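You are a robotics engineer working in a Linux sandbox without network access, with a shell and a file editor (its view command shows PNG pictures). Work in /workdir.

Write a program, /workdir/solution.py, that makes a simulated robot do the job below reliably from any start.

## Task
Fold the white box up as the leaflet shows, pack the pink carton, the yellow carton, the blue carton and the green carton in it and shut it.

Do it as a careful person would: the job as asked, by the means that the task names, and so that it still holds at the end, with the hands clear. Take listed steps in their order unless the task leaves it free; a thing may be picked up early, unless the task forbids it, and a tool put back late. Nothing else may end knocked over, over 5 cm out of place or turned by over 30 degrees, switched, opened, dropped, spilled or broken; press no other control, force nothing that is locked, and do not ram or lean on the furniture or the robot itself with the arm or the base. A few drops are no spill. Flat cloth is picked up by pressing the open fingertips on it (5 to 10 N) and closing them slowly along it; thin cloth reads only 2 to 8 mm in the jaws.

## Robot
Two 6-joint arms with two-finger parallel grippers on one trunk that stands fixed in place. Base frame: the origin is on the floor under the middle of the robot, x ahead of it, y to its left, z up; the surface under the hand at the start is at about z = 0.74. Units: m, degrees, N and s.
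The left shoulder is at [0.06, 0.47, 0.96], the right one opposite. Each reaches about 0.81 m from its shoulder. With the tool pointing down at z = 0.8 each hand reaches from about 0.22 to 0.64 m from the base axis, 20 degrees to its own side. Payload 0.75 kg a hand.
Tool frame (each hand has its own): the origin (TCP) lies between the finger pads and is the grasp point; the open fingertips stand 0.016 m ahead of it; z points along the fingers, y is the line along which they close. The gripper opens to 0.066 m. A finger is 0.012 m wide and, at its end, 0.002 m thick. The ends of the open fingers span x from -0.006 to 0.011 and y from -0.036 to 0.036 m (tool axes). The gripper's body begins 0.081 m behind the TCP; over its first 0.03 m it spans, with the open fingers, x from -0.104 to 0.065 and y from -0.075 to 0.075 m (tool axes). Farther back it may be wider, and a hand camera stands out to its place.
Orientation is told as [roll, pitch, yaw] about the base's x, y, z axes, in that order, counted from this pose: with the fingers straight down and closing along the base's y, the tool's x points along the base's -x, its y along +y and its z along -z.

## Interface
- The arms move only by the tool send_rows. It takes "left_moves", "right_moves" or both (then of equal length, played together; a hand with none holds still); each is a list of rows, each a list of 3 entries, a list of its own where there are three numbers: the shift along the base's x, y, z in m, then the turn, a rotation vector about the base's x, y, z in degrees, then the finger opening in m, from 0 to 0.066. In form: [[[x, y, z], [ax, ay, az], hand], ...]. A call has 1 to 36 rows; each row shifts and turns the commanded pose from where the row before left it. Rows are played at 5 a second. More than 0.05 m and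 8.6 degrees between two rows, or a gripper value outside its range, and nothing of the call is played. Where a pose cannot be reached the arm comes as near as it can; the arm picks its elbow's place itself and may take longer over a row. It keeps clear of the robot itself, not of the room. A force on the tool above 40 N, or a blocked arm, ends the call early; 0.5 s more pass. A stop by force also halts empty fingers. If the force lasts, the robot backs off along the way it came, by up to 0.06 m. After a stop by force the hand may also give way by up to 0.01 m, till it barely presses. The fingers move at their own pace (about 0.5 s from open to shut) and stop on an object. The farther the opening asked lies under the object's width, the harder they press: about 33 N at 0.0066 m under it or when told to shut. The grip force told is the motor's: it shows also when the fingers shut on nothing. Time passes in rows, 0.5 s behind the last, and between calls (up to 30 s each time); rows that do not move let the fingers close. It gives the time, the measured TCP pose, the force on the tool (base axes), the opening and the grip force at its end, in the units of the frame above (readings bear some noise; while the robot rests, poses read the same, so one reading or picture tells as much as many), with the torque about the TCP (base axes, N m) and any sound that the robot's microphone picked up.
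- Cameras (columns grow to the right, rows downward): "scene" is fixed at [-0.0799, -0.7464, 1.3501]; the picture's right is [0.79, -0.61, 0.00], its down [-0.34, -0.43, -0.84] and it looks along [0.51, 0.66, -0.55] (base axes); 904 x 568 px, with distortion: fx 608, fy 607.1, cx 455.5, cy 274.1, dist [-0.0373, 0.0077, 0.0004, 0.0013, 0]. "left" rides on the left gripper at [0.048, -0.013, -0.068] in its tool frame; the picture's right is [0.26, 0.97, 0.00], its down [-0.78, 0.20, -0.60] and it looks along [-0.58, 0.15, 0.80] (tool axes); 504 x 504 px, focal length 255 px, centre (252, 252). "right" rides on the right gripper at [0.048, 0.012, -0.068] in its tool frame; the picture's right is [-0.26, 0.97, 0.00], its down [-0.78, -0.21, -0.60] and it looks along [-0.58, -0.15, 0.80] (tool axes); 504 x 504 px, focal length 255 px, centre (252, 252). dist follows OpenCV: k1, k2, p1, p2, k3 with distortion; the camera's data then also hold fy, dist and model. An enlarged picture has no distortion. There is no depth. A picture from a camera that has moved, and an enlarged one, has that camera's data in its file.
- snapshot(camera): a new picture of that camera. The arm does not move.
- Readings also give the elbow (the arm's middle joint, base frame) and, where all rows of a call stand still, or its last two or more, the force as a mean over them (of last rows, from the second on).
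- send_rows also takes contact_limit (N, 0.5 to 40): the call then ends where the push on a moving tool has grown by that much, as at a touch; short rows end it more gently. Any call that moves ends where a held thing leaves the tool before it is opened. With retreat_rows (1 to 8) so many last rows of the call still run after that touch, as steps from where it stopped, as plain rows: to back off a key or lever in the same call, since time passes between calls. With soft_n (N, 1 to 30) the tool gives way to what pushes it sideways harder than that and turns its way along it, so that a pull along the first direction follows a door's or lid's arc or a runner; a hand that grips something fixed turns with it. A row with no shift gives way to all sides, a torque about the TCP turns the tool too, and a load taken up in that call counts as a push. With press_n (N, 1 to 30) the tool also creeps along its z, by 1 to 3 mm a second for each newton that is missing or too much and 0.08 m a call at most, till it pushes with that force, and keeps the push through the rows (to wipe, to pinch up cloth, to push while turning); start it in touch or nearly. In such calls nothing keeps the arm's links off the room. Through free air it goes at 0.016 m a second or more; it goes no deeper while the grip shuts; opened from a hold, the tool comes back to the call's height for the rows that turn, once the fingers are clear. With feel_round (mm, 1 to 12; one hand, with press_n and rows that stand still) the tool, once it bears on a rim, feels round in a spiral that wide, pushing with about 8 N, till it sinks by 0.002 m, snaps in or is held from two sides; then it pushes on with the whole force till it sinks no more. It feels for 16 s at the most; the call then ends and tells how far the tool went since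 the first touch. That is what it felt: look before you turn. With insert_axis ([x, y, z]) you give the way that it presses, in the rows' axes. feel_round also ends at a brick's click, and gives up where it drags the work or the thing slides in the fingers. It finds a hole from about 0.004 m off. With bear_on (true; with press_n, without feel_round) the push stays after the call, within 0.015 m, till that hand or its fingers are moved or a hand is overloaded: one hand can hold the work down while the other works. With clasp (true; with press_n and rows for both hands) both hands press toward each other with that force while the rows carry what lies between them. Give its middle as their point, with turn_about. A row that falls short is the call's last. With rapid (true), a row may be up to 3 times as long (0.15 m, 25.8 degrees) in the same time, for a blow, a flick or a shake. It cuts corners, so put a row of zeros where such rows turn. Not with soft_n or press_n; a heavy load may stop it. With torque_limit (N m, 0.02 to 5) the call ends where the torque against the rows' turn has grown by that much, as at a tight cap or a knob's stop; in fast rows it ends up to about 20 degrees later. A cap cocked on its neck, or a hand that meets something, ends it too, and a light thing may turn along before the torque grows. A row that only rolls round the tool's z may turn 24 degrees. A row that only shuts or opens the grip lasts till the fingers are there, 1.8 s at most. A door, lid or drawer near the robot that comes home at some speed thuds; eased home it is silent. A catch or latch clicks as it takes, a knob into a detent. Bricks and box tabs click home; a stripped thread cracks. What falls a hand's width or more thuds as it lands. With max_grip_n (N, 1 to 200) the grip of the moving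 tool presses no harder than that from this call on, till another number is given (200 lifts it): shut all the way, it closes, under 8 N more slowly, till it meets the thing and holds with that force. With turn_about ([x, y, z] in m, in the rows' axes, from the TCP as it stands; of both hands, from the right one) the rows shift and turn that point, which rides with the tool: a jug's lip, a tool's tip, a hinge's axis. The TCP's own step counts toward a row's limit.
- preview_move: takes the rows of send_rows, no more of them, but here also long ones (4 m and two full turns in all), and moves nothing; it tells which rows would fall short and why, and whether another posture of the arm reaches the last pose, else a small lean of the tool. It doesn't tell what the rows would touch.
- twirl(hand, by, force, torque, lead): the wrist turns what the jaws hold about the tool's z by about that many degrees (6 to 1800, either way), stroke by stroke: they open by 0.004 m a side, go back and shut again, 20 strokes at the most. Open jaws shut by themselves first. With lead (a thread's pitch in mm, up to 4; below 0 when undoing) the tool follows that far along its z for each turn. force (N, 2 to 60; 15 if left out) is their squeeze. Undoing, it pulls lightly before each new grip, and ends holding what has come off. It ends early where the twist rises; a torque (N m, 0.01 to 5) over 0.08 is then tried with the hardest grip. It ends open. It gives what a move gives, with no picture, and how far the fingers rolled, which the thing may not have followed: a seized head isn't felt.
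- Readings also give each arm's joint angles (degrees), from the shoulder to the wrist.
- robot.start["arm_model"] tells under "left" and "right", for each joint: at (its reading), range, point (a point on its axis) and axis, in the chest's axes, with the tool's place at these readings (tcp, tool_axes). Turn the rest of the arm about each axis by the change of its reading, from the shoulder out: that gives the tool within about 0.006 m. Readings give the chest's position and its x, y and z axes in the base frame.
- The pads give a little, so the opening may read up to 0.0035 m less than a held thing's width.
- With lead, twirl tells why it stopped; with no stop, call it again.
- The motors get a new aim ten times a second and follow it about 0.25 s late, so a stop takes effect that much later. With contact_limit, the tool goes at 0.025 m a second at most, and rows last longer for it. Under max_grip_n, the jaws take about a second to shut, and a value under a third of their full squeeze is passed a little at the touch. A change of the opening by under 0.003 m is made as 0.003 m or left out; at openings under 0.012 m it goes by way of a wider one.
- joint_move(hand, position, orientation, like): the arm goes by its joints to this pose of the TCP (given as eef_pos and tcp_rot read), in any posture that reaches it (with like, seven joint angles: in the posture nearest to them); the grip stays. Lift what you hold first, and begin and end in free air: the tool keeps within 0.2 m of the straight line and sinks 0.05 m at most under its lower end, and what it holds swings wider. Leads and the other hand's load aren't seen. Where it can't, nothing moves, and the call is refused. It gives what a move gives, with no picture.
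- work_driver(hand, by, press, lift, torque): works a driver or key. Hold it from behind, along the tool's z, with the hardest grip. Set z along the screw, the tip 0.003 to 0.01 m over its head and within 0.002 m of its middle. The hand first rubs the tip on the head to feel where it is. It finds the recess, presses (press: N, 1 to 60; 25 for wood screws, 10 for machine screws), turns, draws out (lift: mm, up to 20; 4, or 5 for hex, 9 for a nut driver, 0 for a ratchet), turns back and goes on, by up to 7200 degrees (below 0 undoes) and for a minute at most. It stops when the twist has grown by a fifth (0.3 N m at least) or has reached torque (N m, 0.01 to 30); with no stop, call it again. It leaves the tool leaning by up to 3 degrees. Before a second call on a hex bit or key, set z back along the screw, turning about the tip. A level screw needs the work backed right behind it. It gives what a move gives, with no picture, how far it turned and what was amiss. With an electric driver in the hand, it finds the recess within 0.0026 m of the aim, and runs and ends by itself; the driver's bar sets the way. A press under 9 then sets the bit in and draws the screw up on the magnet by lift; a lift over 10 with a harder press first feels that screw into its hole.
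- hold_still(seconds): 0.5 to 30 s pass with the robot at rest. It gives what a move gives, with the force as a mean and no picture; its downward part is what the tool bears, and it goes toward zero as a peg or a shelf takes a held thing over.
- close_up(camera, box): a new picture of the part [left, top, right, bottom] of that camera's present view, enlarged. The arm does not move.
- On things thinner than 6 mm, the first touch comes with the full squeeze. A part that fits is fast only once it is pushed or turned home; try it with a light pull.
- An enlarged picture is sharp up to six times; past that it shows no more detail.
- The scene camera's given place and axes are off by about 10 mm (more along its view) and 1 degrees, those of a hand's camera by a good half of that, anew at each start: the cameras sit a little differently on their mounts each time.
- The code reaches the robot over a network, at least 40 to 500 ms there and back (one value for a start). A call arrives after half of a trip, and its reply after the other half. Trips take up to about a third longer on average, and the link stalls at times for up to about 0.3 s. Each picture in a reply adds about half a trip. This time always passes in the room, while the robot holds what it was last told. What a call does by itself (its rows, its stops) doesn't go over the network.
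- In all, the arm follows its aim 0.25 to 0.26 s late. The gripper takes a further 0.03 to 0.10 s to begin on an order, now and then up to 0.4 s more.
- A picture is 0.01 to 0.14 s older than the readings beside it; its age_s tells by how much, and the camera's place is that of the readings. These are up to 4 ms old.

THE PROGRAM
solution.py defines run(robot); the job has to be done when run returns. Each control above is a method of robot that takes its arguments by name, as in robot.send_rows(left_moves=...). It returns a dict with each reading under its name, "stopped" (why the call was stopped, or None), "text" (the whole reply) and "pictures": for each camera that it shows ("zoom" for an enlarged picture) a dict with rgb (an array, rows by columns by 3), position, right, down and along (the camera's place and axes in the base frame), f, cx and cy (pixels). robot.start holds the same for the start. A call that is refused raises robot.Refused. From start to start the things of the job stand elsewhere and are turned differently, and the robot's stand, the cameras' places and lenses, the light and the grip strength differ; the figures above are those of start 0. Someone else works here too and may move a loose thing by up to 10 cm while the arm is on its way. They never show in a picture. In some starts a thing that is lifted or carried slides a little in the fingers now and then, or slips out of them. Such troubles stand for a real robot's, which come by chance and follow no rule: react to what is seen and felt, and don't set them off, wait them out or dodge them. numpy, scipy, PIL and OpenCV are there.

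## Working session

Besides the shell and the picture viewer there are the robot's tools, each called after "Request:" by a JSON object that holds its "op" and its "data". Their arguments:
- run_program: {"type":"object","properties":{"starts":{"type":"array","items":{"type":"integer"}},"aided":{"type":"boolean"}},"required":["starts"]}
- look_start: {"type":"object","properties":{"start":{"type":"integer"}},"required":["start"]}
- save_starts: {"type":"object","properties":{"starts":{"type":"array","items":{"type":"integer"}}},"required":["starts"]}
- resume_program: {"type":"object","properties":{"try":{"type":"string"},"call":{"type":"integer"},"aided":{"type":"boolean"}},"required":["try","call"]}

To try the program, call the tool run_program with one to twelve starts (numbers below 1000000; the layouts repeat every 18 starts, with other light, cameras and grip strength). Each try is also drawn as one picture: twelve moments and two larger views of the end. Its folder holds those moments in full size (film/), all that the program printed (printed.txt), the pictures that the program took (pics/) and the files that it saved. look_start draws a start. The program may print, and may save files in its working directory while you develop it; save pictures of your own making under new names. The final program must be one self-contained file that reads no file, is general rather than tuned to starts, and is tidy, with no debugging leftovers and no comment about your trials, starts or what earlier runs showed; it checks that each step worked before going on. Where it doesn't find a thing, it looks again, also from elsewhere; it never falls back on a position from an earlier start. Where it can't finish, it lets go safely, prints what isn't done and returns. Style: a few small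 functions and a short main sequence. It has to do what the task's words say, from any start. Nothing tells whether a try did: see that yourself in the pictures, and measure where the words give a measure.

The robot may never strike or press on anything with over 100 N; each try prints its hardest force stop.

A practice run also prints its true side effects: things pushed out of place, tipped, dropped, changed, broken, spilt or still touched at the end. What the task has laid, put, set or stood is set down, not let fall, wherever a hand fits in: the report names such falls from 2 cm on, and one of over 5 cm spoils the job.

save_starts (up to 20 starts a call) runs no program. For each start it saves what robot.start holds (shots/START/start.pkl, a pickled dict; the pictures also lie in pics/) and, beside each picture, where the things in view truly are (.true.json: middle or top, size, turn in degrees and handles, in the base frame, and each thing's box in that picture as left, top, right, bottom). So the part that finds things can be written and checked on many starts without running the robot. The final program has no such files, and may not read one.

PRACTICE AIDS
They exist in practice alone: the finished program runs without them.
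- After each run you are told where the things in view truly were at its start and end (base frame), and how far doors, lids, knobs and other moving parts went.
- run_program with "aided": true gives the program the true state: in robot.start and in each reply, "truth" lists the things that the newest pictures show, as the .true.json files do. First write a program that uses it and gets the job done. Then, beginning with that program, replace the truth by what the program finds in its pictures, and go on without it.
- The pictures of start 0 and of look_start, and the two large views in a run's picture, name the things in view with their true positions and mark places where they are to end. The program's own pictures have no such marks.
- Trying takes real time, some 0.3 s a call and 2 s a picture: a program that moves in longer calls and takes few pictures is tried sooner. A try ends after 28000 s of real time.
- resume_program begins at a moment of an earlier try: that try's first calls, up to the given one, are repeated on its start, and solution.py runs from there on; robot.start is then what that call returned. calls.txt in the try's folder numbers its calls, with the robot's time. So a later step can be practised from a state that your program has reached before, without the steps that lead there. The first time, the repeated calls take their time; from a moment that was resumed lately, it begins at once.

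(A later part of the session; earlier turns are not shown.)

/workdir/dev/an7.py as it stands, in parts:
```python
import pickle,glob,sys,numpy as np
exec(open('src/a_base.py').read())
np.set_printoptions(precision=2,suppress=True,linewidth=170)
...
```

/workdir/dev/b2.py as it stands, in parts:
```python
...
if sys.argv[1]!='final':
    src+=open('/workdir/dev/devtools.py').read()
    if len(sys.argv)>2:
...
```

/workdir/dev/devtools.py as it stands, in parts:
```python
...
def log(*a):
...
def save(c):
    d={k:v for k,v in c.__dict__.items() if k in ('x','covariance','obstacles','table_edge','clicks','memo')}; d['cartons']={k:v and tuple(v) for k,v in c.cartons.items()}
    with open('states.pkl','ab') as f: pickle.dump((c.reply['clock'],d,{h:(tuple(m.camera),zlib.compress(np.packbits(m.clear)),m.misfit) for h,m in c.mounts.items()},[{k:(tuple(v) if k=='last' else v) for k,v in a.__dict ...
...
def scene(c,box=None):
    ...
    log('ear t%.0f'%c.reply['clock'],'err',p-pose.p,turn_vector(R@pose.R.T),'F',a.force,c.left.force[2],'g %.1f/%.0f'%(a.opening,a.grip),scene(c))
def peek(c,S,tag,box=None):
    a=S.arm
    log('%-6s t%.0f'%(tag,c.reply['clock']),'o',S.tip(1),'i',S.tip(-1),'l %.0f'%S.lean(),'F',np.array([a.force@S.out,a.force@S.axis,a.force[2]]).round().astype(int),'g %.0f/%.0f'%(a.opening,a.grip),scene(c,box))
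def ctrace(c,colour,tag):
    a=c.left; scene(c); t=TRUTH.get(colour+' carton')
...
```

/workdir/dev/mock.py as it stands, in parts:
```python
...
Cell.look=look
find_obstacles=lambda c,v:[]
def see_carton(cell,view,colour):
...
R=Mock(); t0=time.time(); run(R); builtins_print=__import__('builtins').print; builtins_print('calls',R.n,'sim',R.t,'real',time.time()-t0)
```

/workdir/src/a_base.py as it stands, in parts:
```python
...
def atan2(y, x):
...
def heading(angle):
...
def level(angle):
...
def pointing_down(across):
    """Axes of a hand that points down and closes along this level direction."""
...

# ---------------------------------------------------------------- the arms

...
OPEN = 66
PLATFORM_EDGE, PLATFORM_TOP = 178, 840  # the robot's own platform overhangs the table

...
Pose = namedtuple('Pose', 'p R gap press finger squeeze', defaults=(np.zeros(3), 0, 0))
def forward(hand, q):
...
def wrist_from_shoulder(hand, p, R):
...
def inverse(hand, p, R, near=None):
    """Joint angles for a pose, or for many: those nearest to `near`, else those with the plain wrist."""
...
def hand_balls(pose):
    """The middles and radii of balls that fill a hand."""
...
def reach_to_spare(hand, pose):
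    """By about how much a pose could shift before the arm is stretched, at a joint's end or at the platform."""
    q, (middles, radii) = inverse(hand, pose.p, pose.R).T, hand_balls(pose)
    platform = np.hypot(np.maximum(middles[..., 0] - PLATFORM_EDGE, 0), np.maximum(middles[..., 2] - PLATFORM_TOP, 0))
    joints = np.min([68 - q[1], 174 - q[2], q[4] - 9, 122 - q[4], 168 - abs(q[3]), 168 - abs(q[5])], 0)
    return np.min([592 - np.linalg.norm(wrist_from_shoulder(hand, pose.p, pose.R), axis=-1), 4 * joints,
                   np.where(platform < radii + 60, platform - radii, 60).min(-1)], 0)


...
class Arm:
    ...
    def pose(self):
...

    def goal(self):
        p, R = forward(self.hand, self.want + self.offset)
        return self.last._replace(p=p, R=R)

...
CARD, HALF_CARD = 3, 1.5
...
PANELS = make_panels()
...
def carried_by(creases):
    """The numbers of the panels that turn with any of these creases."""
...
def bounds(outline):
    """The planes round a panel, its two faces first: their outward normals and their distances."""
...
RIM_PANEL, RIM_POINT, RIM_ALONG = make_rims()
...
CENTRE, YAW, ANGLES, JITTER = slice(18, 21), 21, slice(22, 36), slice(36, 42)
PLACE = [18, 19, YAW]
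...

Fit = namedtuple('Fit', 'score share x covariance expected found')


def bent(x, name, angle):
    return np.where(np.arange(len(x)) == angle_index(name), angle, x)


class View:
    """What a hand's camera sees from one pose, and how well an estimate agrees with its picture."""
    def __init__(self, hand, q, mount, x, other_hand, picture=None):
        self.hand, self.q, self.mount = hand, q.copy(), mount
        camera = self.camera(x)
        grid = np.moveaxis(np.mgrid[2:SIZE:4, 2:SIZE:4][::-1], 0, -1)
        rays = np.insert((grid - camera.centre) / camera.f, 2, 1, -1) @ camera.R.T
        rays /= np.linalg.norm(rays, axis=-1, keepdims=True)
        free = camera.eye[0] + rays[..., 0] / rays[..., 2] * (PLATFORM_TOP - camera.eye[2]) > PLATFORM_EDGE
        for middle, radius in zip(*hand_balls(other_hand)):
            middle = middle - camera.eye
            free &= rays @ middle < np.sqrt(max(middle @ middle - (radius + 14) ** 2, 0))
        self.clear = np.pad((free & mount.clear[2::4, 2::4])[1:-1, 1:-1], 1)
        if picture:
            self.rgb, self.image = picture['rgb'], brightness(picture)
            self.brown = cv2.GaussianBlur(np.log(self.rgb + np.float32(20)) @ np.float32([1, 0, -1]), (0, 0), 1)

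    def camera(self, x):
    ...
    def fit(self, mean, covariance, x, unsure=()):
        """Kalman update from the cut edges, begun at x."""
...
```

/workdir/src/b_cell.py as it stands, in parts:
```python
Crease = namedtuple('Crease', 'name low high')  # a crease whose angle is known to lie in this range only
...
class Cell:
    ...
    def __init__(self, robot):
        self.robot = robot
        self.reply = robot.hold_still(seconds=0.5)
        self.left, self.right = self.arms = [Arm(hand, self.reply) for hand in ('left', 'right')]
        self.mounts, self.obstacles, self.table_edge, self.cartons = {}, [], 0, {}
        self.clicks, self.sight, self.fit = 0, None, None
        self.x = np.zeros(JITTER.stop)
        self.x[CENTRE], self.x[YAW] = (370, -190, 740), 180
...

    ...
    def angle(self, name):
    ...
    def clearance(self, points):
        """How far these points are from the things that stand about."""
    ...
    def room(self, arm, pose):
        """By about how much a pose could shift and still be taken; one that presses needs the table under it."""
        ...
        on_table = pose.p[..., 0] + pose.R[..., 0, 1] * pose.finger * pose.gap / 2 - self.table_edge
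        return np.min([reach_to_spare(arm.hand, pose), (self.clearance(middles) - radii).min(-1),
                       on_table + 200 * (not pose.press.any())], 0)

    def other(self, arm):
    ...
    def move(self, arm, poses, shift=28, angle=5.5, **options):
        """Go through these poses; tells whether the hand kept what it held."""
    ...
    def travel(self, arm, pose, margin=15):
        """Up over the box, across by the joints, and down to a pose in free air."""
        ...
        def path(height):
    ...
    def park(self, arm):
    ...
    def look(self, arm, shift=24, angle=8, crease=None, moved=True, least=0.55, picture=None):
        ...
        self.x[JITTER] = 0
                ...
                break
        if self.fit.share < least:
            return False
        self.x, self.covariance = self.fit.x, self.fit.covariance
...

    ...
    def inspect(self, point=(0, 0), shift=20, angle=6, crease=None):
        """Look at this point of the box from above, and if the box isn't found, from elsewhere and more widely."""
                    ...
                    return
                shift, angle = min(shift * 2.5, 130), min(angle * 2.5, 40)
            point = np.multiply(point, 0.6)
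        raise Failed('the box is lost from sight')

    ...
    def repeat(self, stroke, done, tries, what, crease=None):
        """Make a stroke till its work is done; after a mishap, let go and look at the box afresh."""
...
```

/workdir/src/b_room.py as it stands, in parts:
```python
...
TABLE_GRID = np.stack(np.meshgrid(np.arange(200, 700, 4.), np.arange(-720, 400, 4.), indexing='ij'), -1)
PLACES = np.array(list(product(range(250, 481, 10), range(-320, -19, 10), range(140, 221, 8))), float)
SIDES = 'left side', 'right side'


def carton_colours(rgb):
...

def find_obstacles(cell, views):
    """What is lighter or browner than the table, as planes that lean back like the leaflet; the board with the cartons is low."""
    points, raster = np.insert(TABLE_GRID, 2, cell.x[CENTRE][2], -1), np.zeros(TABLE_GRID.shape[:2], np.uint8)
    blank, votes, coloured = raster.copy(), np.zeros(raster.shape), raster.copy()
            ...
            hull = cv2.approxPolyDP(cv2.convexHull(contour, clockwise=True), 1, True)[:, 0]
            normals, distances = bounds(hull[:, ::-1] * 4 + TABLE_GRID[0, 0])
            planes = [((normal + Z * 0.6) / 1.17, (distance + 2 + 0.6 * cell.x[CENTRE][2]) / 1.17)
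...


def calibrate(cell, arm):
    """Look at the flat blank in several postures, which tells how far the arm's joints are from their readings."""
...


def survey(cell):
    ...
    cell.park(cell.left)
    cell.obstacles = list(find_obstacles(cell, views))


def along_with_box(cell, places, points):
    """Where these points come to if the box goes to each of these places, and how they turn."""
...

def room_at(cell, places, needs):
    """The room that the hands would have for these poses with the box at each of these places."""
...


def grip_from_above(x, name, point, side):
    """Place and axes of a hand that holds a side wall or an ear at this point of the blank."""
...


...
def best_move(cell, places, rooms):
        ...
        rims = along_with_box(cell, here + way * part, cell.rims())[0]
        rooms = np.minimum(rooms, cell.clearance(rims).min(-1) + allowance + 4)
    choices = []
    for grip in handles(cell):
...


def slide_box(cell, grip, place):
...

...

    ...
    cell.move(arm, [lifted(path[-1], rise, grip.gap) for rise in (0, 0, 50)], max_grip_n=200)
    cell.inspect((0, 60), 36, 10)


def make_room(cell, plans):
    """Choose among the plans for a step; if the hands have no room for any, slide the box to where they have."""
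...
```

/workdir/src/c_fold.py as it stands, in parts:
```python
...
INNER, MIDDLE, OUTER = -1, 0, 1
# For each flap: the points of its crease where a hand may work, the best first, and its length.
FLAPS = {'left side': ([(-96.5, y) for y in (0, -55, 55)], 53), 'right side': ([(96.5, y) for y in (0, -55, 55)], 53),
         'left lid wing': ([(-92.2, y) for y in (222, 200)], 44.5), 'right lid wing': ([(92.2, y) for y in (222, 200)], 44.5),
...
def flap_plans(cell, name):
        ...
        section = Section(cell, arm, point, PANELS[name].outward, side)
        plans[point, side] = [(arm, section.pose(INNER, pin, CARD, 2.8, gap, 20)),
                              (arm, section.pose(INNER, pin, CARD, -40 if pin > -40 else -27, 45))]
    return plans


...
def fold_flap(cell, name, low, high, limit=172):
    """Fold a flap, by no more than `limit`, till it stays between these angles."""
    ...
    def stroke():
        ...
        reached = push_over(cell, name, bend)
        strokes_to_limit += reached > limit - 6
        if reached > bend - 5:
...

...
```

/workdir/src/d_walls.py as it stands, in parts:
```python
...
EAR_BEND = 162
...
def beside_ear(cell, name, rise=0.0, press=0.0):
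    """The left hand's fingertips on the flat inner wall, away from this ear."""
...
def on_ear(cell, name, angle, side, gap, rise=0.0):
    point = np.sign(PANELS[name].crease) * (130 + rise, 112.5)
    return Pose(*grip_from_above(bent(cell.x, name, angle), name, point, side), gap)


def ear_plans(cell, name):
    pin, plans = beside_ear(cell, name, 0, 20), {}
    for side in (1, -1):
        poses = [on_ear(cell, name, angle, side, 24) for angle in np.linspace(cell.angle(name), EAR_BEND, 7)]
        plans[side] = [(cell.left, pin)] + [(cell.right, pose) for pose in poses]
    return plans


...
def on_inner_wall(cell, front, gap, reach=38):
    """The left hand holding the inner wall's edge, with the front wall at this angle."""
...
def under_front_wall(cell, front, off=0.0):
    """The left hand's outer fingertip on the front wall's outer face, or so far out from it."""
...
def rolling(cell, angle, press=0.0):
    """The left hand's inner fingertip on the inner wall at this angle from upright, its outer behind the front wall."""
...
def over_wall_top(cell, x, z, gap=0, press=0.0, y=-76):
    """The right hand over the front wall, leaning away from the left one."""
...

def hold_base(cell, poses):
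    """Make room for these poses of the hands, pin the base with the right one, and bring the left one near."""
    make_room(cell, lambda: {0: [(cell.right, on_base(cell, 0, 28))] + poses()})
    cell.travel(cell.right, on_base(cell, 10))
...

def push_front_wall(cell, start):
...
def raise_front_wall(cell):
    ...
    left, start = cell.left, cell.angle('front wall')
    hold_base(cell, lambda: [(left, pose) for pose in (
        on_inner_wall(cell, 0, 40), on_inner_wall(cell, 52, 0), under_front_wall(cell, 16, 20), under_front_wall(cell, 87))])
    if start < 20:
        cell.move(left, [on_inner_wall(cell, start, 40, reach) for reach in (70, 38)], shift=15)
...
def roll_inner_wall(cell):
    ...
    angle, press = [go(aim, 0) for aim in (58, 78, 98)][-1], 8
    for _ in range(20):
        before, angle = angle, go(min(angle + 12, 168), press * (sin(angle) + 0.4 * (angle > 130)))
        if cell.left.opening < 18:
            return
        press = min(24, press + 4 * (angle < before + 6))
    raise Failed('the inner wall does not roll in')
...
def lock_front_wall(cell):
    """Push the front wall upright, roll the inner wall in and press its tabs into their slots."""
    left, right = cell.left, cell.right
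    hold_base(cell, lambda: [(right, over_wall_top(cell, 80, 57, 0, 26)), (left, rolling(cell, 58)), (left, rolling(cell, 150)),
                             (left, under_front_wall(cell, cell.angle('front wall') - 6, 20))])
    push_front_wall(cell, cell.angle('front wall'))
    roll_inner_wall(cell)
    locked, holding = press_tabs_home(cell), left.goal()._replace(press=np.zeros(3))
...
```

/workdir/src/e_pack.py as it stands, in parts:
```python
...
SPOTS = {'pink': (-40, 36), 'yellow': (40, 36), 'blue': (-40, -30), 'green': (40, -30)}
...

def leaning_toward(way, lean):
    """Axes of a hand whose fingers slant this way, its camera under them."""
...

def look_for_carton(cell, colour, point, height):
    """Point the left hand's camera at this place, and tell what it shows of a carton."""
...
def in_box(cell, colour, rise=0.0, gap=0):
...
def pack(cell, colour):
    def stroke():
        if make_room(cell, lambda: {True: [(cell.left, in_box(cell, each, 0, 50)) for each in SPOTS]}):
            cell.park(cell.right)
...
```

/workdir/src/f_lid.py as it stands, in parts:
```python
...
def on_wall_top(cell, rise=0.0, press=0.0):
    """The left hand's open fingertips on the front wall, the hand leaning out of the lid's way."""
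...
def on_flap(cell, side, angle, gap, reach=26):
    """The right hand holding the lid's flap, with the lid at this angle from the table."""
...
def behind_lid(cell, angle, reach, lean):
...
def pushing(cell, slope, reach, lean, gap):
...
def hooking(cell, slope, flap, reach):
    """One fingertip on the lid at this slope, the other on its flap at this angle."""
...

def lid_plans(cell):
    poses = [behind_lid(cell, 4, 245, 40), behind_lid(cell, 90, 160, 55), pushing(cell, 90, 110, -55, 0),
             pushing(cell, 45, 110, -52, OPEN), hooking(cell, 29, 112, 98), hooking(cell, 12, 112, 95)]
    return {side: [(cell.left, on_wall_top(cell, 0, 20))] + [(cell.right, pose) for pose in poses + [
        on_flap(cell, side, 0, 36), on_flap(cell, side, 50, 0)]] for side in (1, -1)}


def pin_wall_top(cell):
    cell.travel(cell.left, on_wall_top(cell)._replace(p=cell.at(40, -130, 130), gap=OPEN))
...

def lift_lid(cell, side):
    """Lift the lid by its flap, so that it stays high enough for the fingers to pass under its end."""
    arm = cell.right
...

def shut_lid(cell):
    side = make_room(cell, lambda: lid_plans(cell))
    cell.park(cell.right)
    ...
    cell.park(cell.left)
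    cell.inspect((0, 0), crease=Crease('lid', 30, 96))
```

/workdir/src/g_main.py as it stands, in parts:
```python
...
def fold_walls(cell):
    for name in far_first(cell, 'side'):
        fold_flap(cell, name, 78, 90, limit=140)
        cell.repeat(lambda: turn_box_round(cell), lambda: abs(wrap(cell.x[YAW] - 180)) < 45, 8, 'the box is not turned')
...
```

```bash
cd /workdir; : > dev/x.py; python3 - <<'E'
def sub(f,*pairs):
    s=open(f).read()
    for a,b in zip(pairs[::2],pairs[1::2]):
        assert s.count(a)==1,(f,a,s.count(a)); s=s.replace(a,b)
    open(f,'w').write(s)
open('dev/sub.py','w').write('''def sub(f,*pairs):
    f='/workdir/'+f; s=open(f).read()
    for a,b in zip(pairs[::2],pairs[1::2]):
        assert s.count(a)==1,(f,a,s.count(a)); s=s.replace(a,b)
    open(f,'w').write(s)
def between(f,a,b,new):
    f='/workdir/'+f; s=open(f).read(); i=s.index(a); j=s.index(b,i+1) if b else len(s)
    open(f,'w').write(s[:i]+new+s[j:])
''')
import sys; sys.path.insert(0,'dev'); from sub import *
sub('src/a_base.py',
"PLATFORM_EDGE, PLATFORM_TOP = 178, 840  # the robot's own platform overhangs the table",
"PLATFORM_EDGE, PLATFORM_Z = 180, (770, 840)  # the robot's own platform overhangs the table",
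'''    """By about how much a pose could shift before the arm is stretched, at a joint's end or at the platform."""
    q, (middles, radii) = inverse(hand, pose.p, pose.R).T, hand_balls(pose)
    platform = np.hypot(np.maximum(middles[..., 0] - PLATFORM_EDGE, 0), np.maximum(middles[..., 2] - PLATFORM_TOP, 0))
''','''    """By about how much a pose could shift before the arm is stretched or at a joint's end."""
    q = inverse(hand, pose.p, pose.R).T
''',
'''    return np.min([592 - np.linalg.norm(wrist_from_shoulder(hand, pose.p, pose.R), axis=-1), 4 * joints,
                   np.where(platform < radii + 60, platform - radii, 60).min(-1)], 0)
''','''    return np.minimum(592 - np.linalg.norm(wrist_from_shoulder(hand, pose.p, pose.R), axis=-1), 4 * joints)


def off_platform(points):
    x, z = points[..., 0] - PLATFORM_EDGE, np.maximum(points[..., 2] - PLATFORM_Z[1], PLATFORM_Z[0] - points[..., 2])
    return np.hypot(np.maximum(x, 0), np.maximum(z, 0)) + np.minimum(np.maximum(x, z), 0)
''',
'''    def goal(self):
''','''    def misreading(self):
        """How far the hand is from where the robot takes it to be, near the platform."""
        q = inverse(self.hand, np.array([255, -150, 745]), pointing_down(X))
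        true, read = (p - R[:, 2] * 100 for p, R in (forward(self.hand, q), forward(self.hand, q - self.offset)))
        return true - read

    def goal(self):
''',
"        free = camera.eye[0] + rays[..., 0] / rays[..., 2] * (PLATFORM_TOP - camera.eye[2]) > PLATFORM_EDGE\n",
"        free = np.all([camera.eye[0] + rays[..., 0] / np.minimum(rays[..., 2], -0.01) * (z - camera.eye[2])\n                       > PLATFORM_EDGE + 10 for z in PLATFORM_Z], 0)\n",
'''Fit = namedtuple('Fit', 'score share x covariance expected found')
''','''Fit = namedtuple('Fit', 'score share x covariance expected found')


def shows_crease(fit, name):
    """Whether the picture bears out the angle of this crease."""
    expected, found = (np.isin(RIM_PANEL[k], carried_by([name])).sum() for k in (fit.expected, fit.found))
    return found >= max(8, 0.44 * expected)
''')
sub('src/b_cell.py',
"self.mounts, self.obstacles, self.table_edge, self.cartons = {}, [], 0, {}","self.mounts, self.obstacles, self.missed_places, self.table_edge, self.cartons = {}, [], [], 0, {}",
'''        return np.min([reach_to_spare(arm.hand, pose), (self.clearance(middles) - radii).min(-1),
                       on_table + 200 * (not pose.press.any())], 0)
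''','''        free = np.minimum(self.clearance(middles), off_platform(middles - arm.misreading()) + 100 * (radii < 15))
        return np.min([reach_to_spare(arm.hand, pose), (free - radii).min(-1), on_table + 200 * (not pose.press.any())], 0)
'''.replace(" + 100 * (radii < 15)",""),
"        if self.fit.share < least:\n","        if self.fit.share < least or crease and not shows_crease(self.fit, crease.name):\n",
'''                shift, angle = min(shift * 2.5, 130), min(angle * 2.5, 40)
''','''                shift, angle = min(shift * 2.5, 130), min(angle * 2.5, 40)
                crease = crease and crease._replace(low=max(0, crease.low - 25), high=min(120, crease.high + 15))
''')
between('src/b_room.py','def find_obstacles','    points, raster','''def find_footprints(cell, views):
    """The outlines of what is lighter or browner than the table, and whether each is the low board with the cartons."""
''')
between('src/b_room.py',"            normals, distances = bounds(hull[:, ::-1]",'def calibrate','''            yield hull[:, ::-1] * 4 + TABLE_GRID[0, 0], (cv2.fillPoly(raster.copy(), [hull], 1) & coloured).sum() > 40


def planes_round(outline, low, table):
    """Planes that enclose a thing: they lean back like the leaflet, whose ends are seen less surely than its foot."""
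    normals, distances = (v[2:] for v in bounds(outline))
    distances = distances + 2 + 25 * normals[:, 1] ** 2 * (not low)
    return [((normal + Z * 0.6) / 1.17, (distance + 0.6 * table) / 1.17)
            for normal, distance in zip(normals, distances)] + [(Z, table + 33)] * int(low)


def nudge_back(cell, outline):
    """Where the leaflet leaves too little depth for the box, push it back a little; gives the shift."""
    edges = np.roll(outline, -1, 0) - outline
    foot = edges[:, 1].argmin()
    middle, way = outline[foot] + edges[foot] / 2, atan2(edges[foot, 0], -edges[foot, 1])
    shift = min(DEPTH_NEEDED - middle[0], 28)
    if shift < 6 or edges[foot, 1] > -200 or abs(way) > 25:
        return 0
    poses = [Pose(np.array([*middle, cell.x[CENTRE][2] + z]) + level(way) * ahead, leaning_toward(way, 28), 0)
             for ahead, z in ((-25, 40), (-12, 10), (shift + 2, 10), (-12, 25))]
    cell.travel(cell.right, poses[0])
    cell.move(cell.right, poses[1:], shift=6)
    cell.park(cell.right)
    log('NUDGE', middle, way, shift)
    return heading(way) * shift


''')
sub('src/b_room.py',
"SIDES = 'left side', 'right side'\n","SIDES = 'left side', 'right side'\nDEPTH_NEEDED = 528\n",
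"    cell.obstacles = list(find_obstacles(cell, views))\n",
'''    for outline, low in find_footprints(cell, views):
        cell.obstacles.append(planes_round(outline + (0 if low else nudge_back(cell, outline)), low, cell.x[CENTRE][2]))
''',
'''        rooms = np.minimum(rooms, cell.clearance(rims).min(-1) + allowance + 4)
''','''        rooms = np.minimum(rooms, np.minimum(cell.clearance(rims), off_platform(rims)).min(-1) + allowance + 4)
    for missed in cell.missed_places:
        rooms = rooms - 8 * (abs(places - missed) < (25, 25, 9)).all(1)
''',
'''    cell.inspect((0, 60), 36, 10)
''','''    cell.inspect((0, 60), 36, 10)
    if (abs(cell.x[PLACE] - place) > (10, 10, 4)).any():
        cell.missed_places.append(place)
''')
between('src/b_room.py','def room_at','def grip_from_above','''def room_at(cell, places, paths):
    """The room that the hands would have on these paths (an arm and its poses) with the box at each of these places."""
    rooms = []
    for arm, *poses in paths:
        points, Rs = along_with_box(cell, places, np.array([pose.p for pose in poses]))
        poses = [pose._replace(p=points[:, i], R=Rs @ pose.R) for i, pose in enumerate(poses)]
        wrist_wraps = abs(np.diff([inverse(arm.hand, pose.p, pose.R) for pose in poses], axis=0)) > 180
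        rooms += [cell.room(arm, pose) for pose in poses] + [np.where(wrist_wraps.any((0, 2)), -40, 60)]
    return np.min(rooms, 0)


''')
s=open('src/e_pack.py').read(); a=s.index('def leaning_toward'); b=s.index('def look_for_carton'); f=s[a:b]
sub('src/e_pack.py',f,'',"[(cell.left, in_box(cell, each, 0, 50)) for each in SPOTS]","[(cell.left, in_box(cell, each, 0, OPEN)) for each in SPOTS]")
sub('src/a_base.py',"# ---------------------------------------------------------------- the arms",f+"# ---------------------------------------------------------------- the arms")
sub('src/c_fold.py',
"for y in (0, -55, 55)], 53), 'right side': ([(96.5, y) for y in (0, -55, 55)], 53)","for y in (0, -60, 60)], 53), 'right side': ([(96.5, y) for y in (0, -60, 60)], 53)",
'''        plans[point, side] = [(arm, section.pose(INNER, pin, CARD, 2.8, gap, 20)),
                              (arm, section.pose(INNER, pin, CARD, -40 if pin > -40 else -27, 45))]
''','''        plans[point, side] = [(arm, section.pose(INNER, pin, CARD, 2.8, gap, 20),
                               *(section.pose(INNER, pin, CARD, -roll, 45) for roll in (25, 42)[:1 + (pin > -40)]))]
'''.replace("[:1 + (pin > -40)]","[:1 + int(pin > -40)]"),
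"strokes_to_limit += reached > limit - 6","strokes_to_limit += reached > limit - 9")
sub('src/d_walls.py',
'''    point = np.sign(PANELS[name].crease) * (130 + rise, 112.5)
    return Pose(*grip_from_above(bent(cell.x, name, angle), name, point, side), gap)
''','''    """The hand on an ear's top edge; it draws the side wall inward, which would else be wedged outward."""
    point, wall = np.sign(PANELS[name].crease) * (130 + rise, 112.5), PANELS[name].parent
    x = bent(bent(cell.x, name, angle), wall, cell.angle(wall) + (angle - cell.angle(name)) / 20)
    return Pose(*grip_from_above(x, name, point, side), gap)
''',
'''    pin, plans = beside_ear(cell, name, 0, 20), {}
    for side in (1, -1):
        poses = [on_ear(cell, name, angle, side, 24) for angle in np.linspace(cell.angle(name), EAR_BEND, 7)]
        plans[side] = [(cell.left, pin)] + [(cell.right, pose) for pose in poses]
    return plans
''','''    angles = np.linspace(cell.angle(name), EAR_BEND, 7)
    return {side: [(cell.left, beside_ear(cell, name, 0, 20)),
                   (cell.right, *(on_ear(cell, name, angle, side, 24) for angle in angles))] for side in (1, -1)}
''',
'''    """Make room for these poses of the hands,''','''    """Make room for these paths of the hands,''',
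"def hold_base(cell, poses):","def hold_base(cell, paths):","] + poses()})","] + paths()})",
'''    hold_base(cell, lambda: [(left, pose) for pose in (
        on_inner_wall(cell, 0, 40), on_inner_wall(cell, 52, 0), under_front_wall(cell, 16, 20), under_front_wall(cell, 87))])
''','''    hold_base(cell, lambda: [(left, on_inner_wall(cell, 0, 40), on_inner_wall(cell, 52, 0),
                              under_front_wall(cell, 16, 20), under_front_wall(cell, 87))])
''',
"    for _ in range(20):\n","    for _ in range(50):\n","press = min(24, press + 4","press = min(28, press + 5",
'''    left, right = cell.left, cell.right
    hold_base(cell, lambda: [(right, over_wall_top(cell, 80, 57, 0, 26)), (left, rolling(cell, 58)), (left, rolling(cell, 150)),
                             (left, under_front_wall(cell, cell.angle('front wall') - 6, 20))])
    push_front_wall(cell, cell.angle('front wall'))
''','''    left, right, start = cell.left, cell.right, min(cell.angle('front wall'), 50)
    hold_base(cell, lambda: [(right, over_wall_top(cell, 80, 57, 0, 26)),
                             (left, under_front_wall(cell, start - 6, 20), rolling(cell, 58), rolling(cell, 150))])
    push_front_wall(cell, start)
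''')
between('src/f_lid.py','def lid_plans','def pin_wall_top','''def lid_plans(cell):
    closing = (cell.right, behind_lid(cell, 4, 245, 40), behind_lid(cell, 90, 160, 55), pushing(cell, 90, 110, -55, 0),
               pushing(cell, 45, 110, -52, OPEN), hooking(cell, 29, 112, 98), hooking(cell, 12, 112, 95))
    return {side: [(cell.left, on_wall_top(cell, 0, 20)), closing,
                   (cell.right, *(on_flap(cell, side, angle, 36) for angle in (0, 25, 50)))] for side in (1, -1)}


''')
sub('src/f_lid.py',"    lift_lid(cell, side)\n    raise_lid","    if cell.angle('back wall') < 12:\n        lift_lid(cell, side)\n    raise_lid","Crease('lid', 30, 96)","Crease('lid', 20, 96)")
sub('src/g_main.py',"fold_flap(cell, name, 78, 90, limit=140)","fold_flap(cell, name, 81, 95, limit=146)",
"        shut_lid(cell)\n","        cell.repeat(lambda: shut_lid(cell), lambda: cell.angle('lid') > 84, 4, 'the lid is not shut', 'lid')\n")
sub('dev/devtools.py',"('x','covariance','obstacles','table_edge','clicks','memo')","('x','covariance','obstacles','table_edge','clicks','missed_places')",
"def peek(c,S,tag,box=None):\n    a=S.arm\n","NP=[0]\ndef peek(c,S,tag,box=None):\n    a=S.arm; NP[0]+=1\n",
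"'g %.0f/%.0f'%(a.opening,a.grip),scene(c,box))","'g %.0f/%.0f'%(a.opening,a.grip),scene(c,box) if not tag[0].isdigit() or NP[0]%4==0 else '')")
sub('dev/mock.py',"find_obstacles=lambda c,v:[]","find_footprints=lambda c,v:[(np.array([[495.,-30],[495,-440],[690,-440],[690,-30]]),False)]")
E
dev/go.sh; export OMP_NUM_THREADS=1 OPENBLAS_NUM_THREADS=1; timeout 550 python3 dev/mock.py 7 2>&1 | tail -20; grep  "^[A-Z][A-Z]\|TIGHT" /tmp/mock/log.txt | cut -c1-120 | head -70
```

```text
calls 341 sim 799.1000000000341 real 33.589735984802246
NUDGE [ 495. -235.] 0.0 28
FOLD_FLAP t46 left side
FOLD_FLAP t86 right side
SLIDE_BOX t86 [ 288.2 -184.8  193.7] -> [ 390. -180.  172.] 
FOLD_EAR t137 left front ear
SLIDE_BOX t137 [ 390. -180.  172.] -> [ 360. -210.  172.] 
FOLD_EAR t188 right front ear
FOLD_EAR t223 left back ear
FOLD_EAR t260 right back ear
SLIDE_BOX t260 [ 360. -210.  172.] -> [400. -80. 172.] 
FOLD_FLAP t308 inner wall
SLIDE_BOX t308 [400. -80. 172.] -> [ 340. -170.  172.] 
RAISE_FRONT_WALL t357 
SLIDE_BOX t357 [ 340. -170.  172.] -> [ 310. -120.  180.] 
LOCK_FRONT_WALL t408 
SLIDE_BOX t408 [ 310. -120.  180.] -> [350. -50. 180.] 
FOLD_FLAP t481 left lid wing
FOLD_FLAP t519 right lid wing
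SLIDE_BOX t519 [350. -50. 180.] -> [370. -50. 188.] 
FOLD_FLAP t581 lid flap
PACK t624 pink
PACK t644 yellow
PACK t661 blue
PACK t680 green
SHUT_LID t698 
SLIDE_BOX t698 [370. -50. 188.] -> [ 370. -140.  188.] 
```

```bash
cd /workdir && ls && wc -l src/*.py solution.py && cat dev/x.py | head && cat dev/go.sh
```

```text
dev
pics
runs
shots
solution.py
src
src_v1
src_v2
start0
   606 src/a_base.py
   217 src/b_cell.py
   209 src/b_room.py
   177 src/c_fold.py
   199 src/d_walls.py
   116 src/e_pack.py
   113 src/f_lid.py
    39 src/g_main.py
  1764 solution.py
  3440 total
#!/bin/bash
cd /workdir; cat dev/xc.py dev/x.py > dev/xx.py; python3 dev/b2.py dev/xx.py "$@"
```

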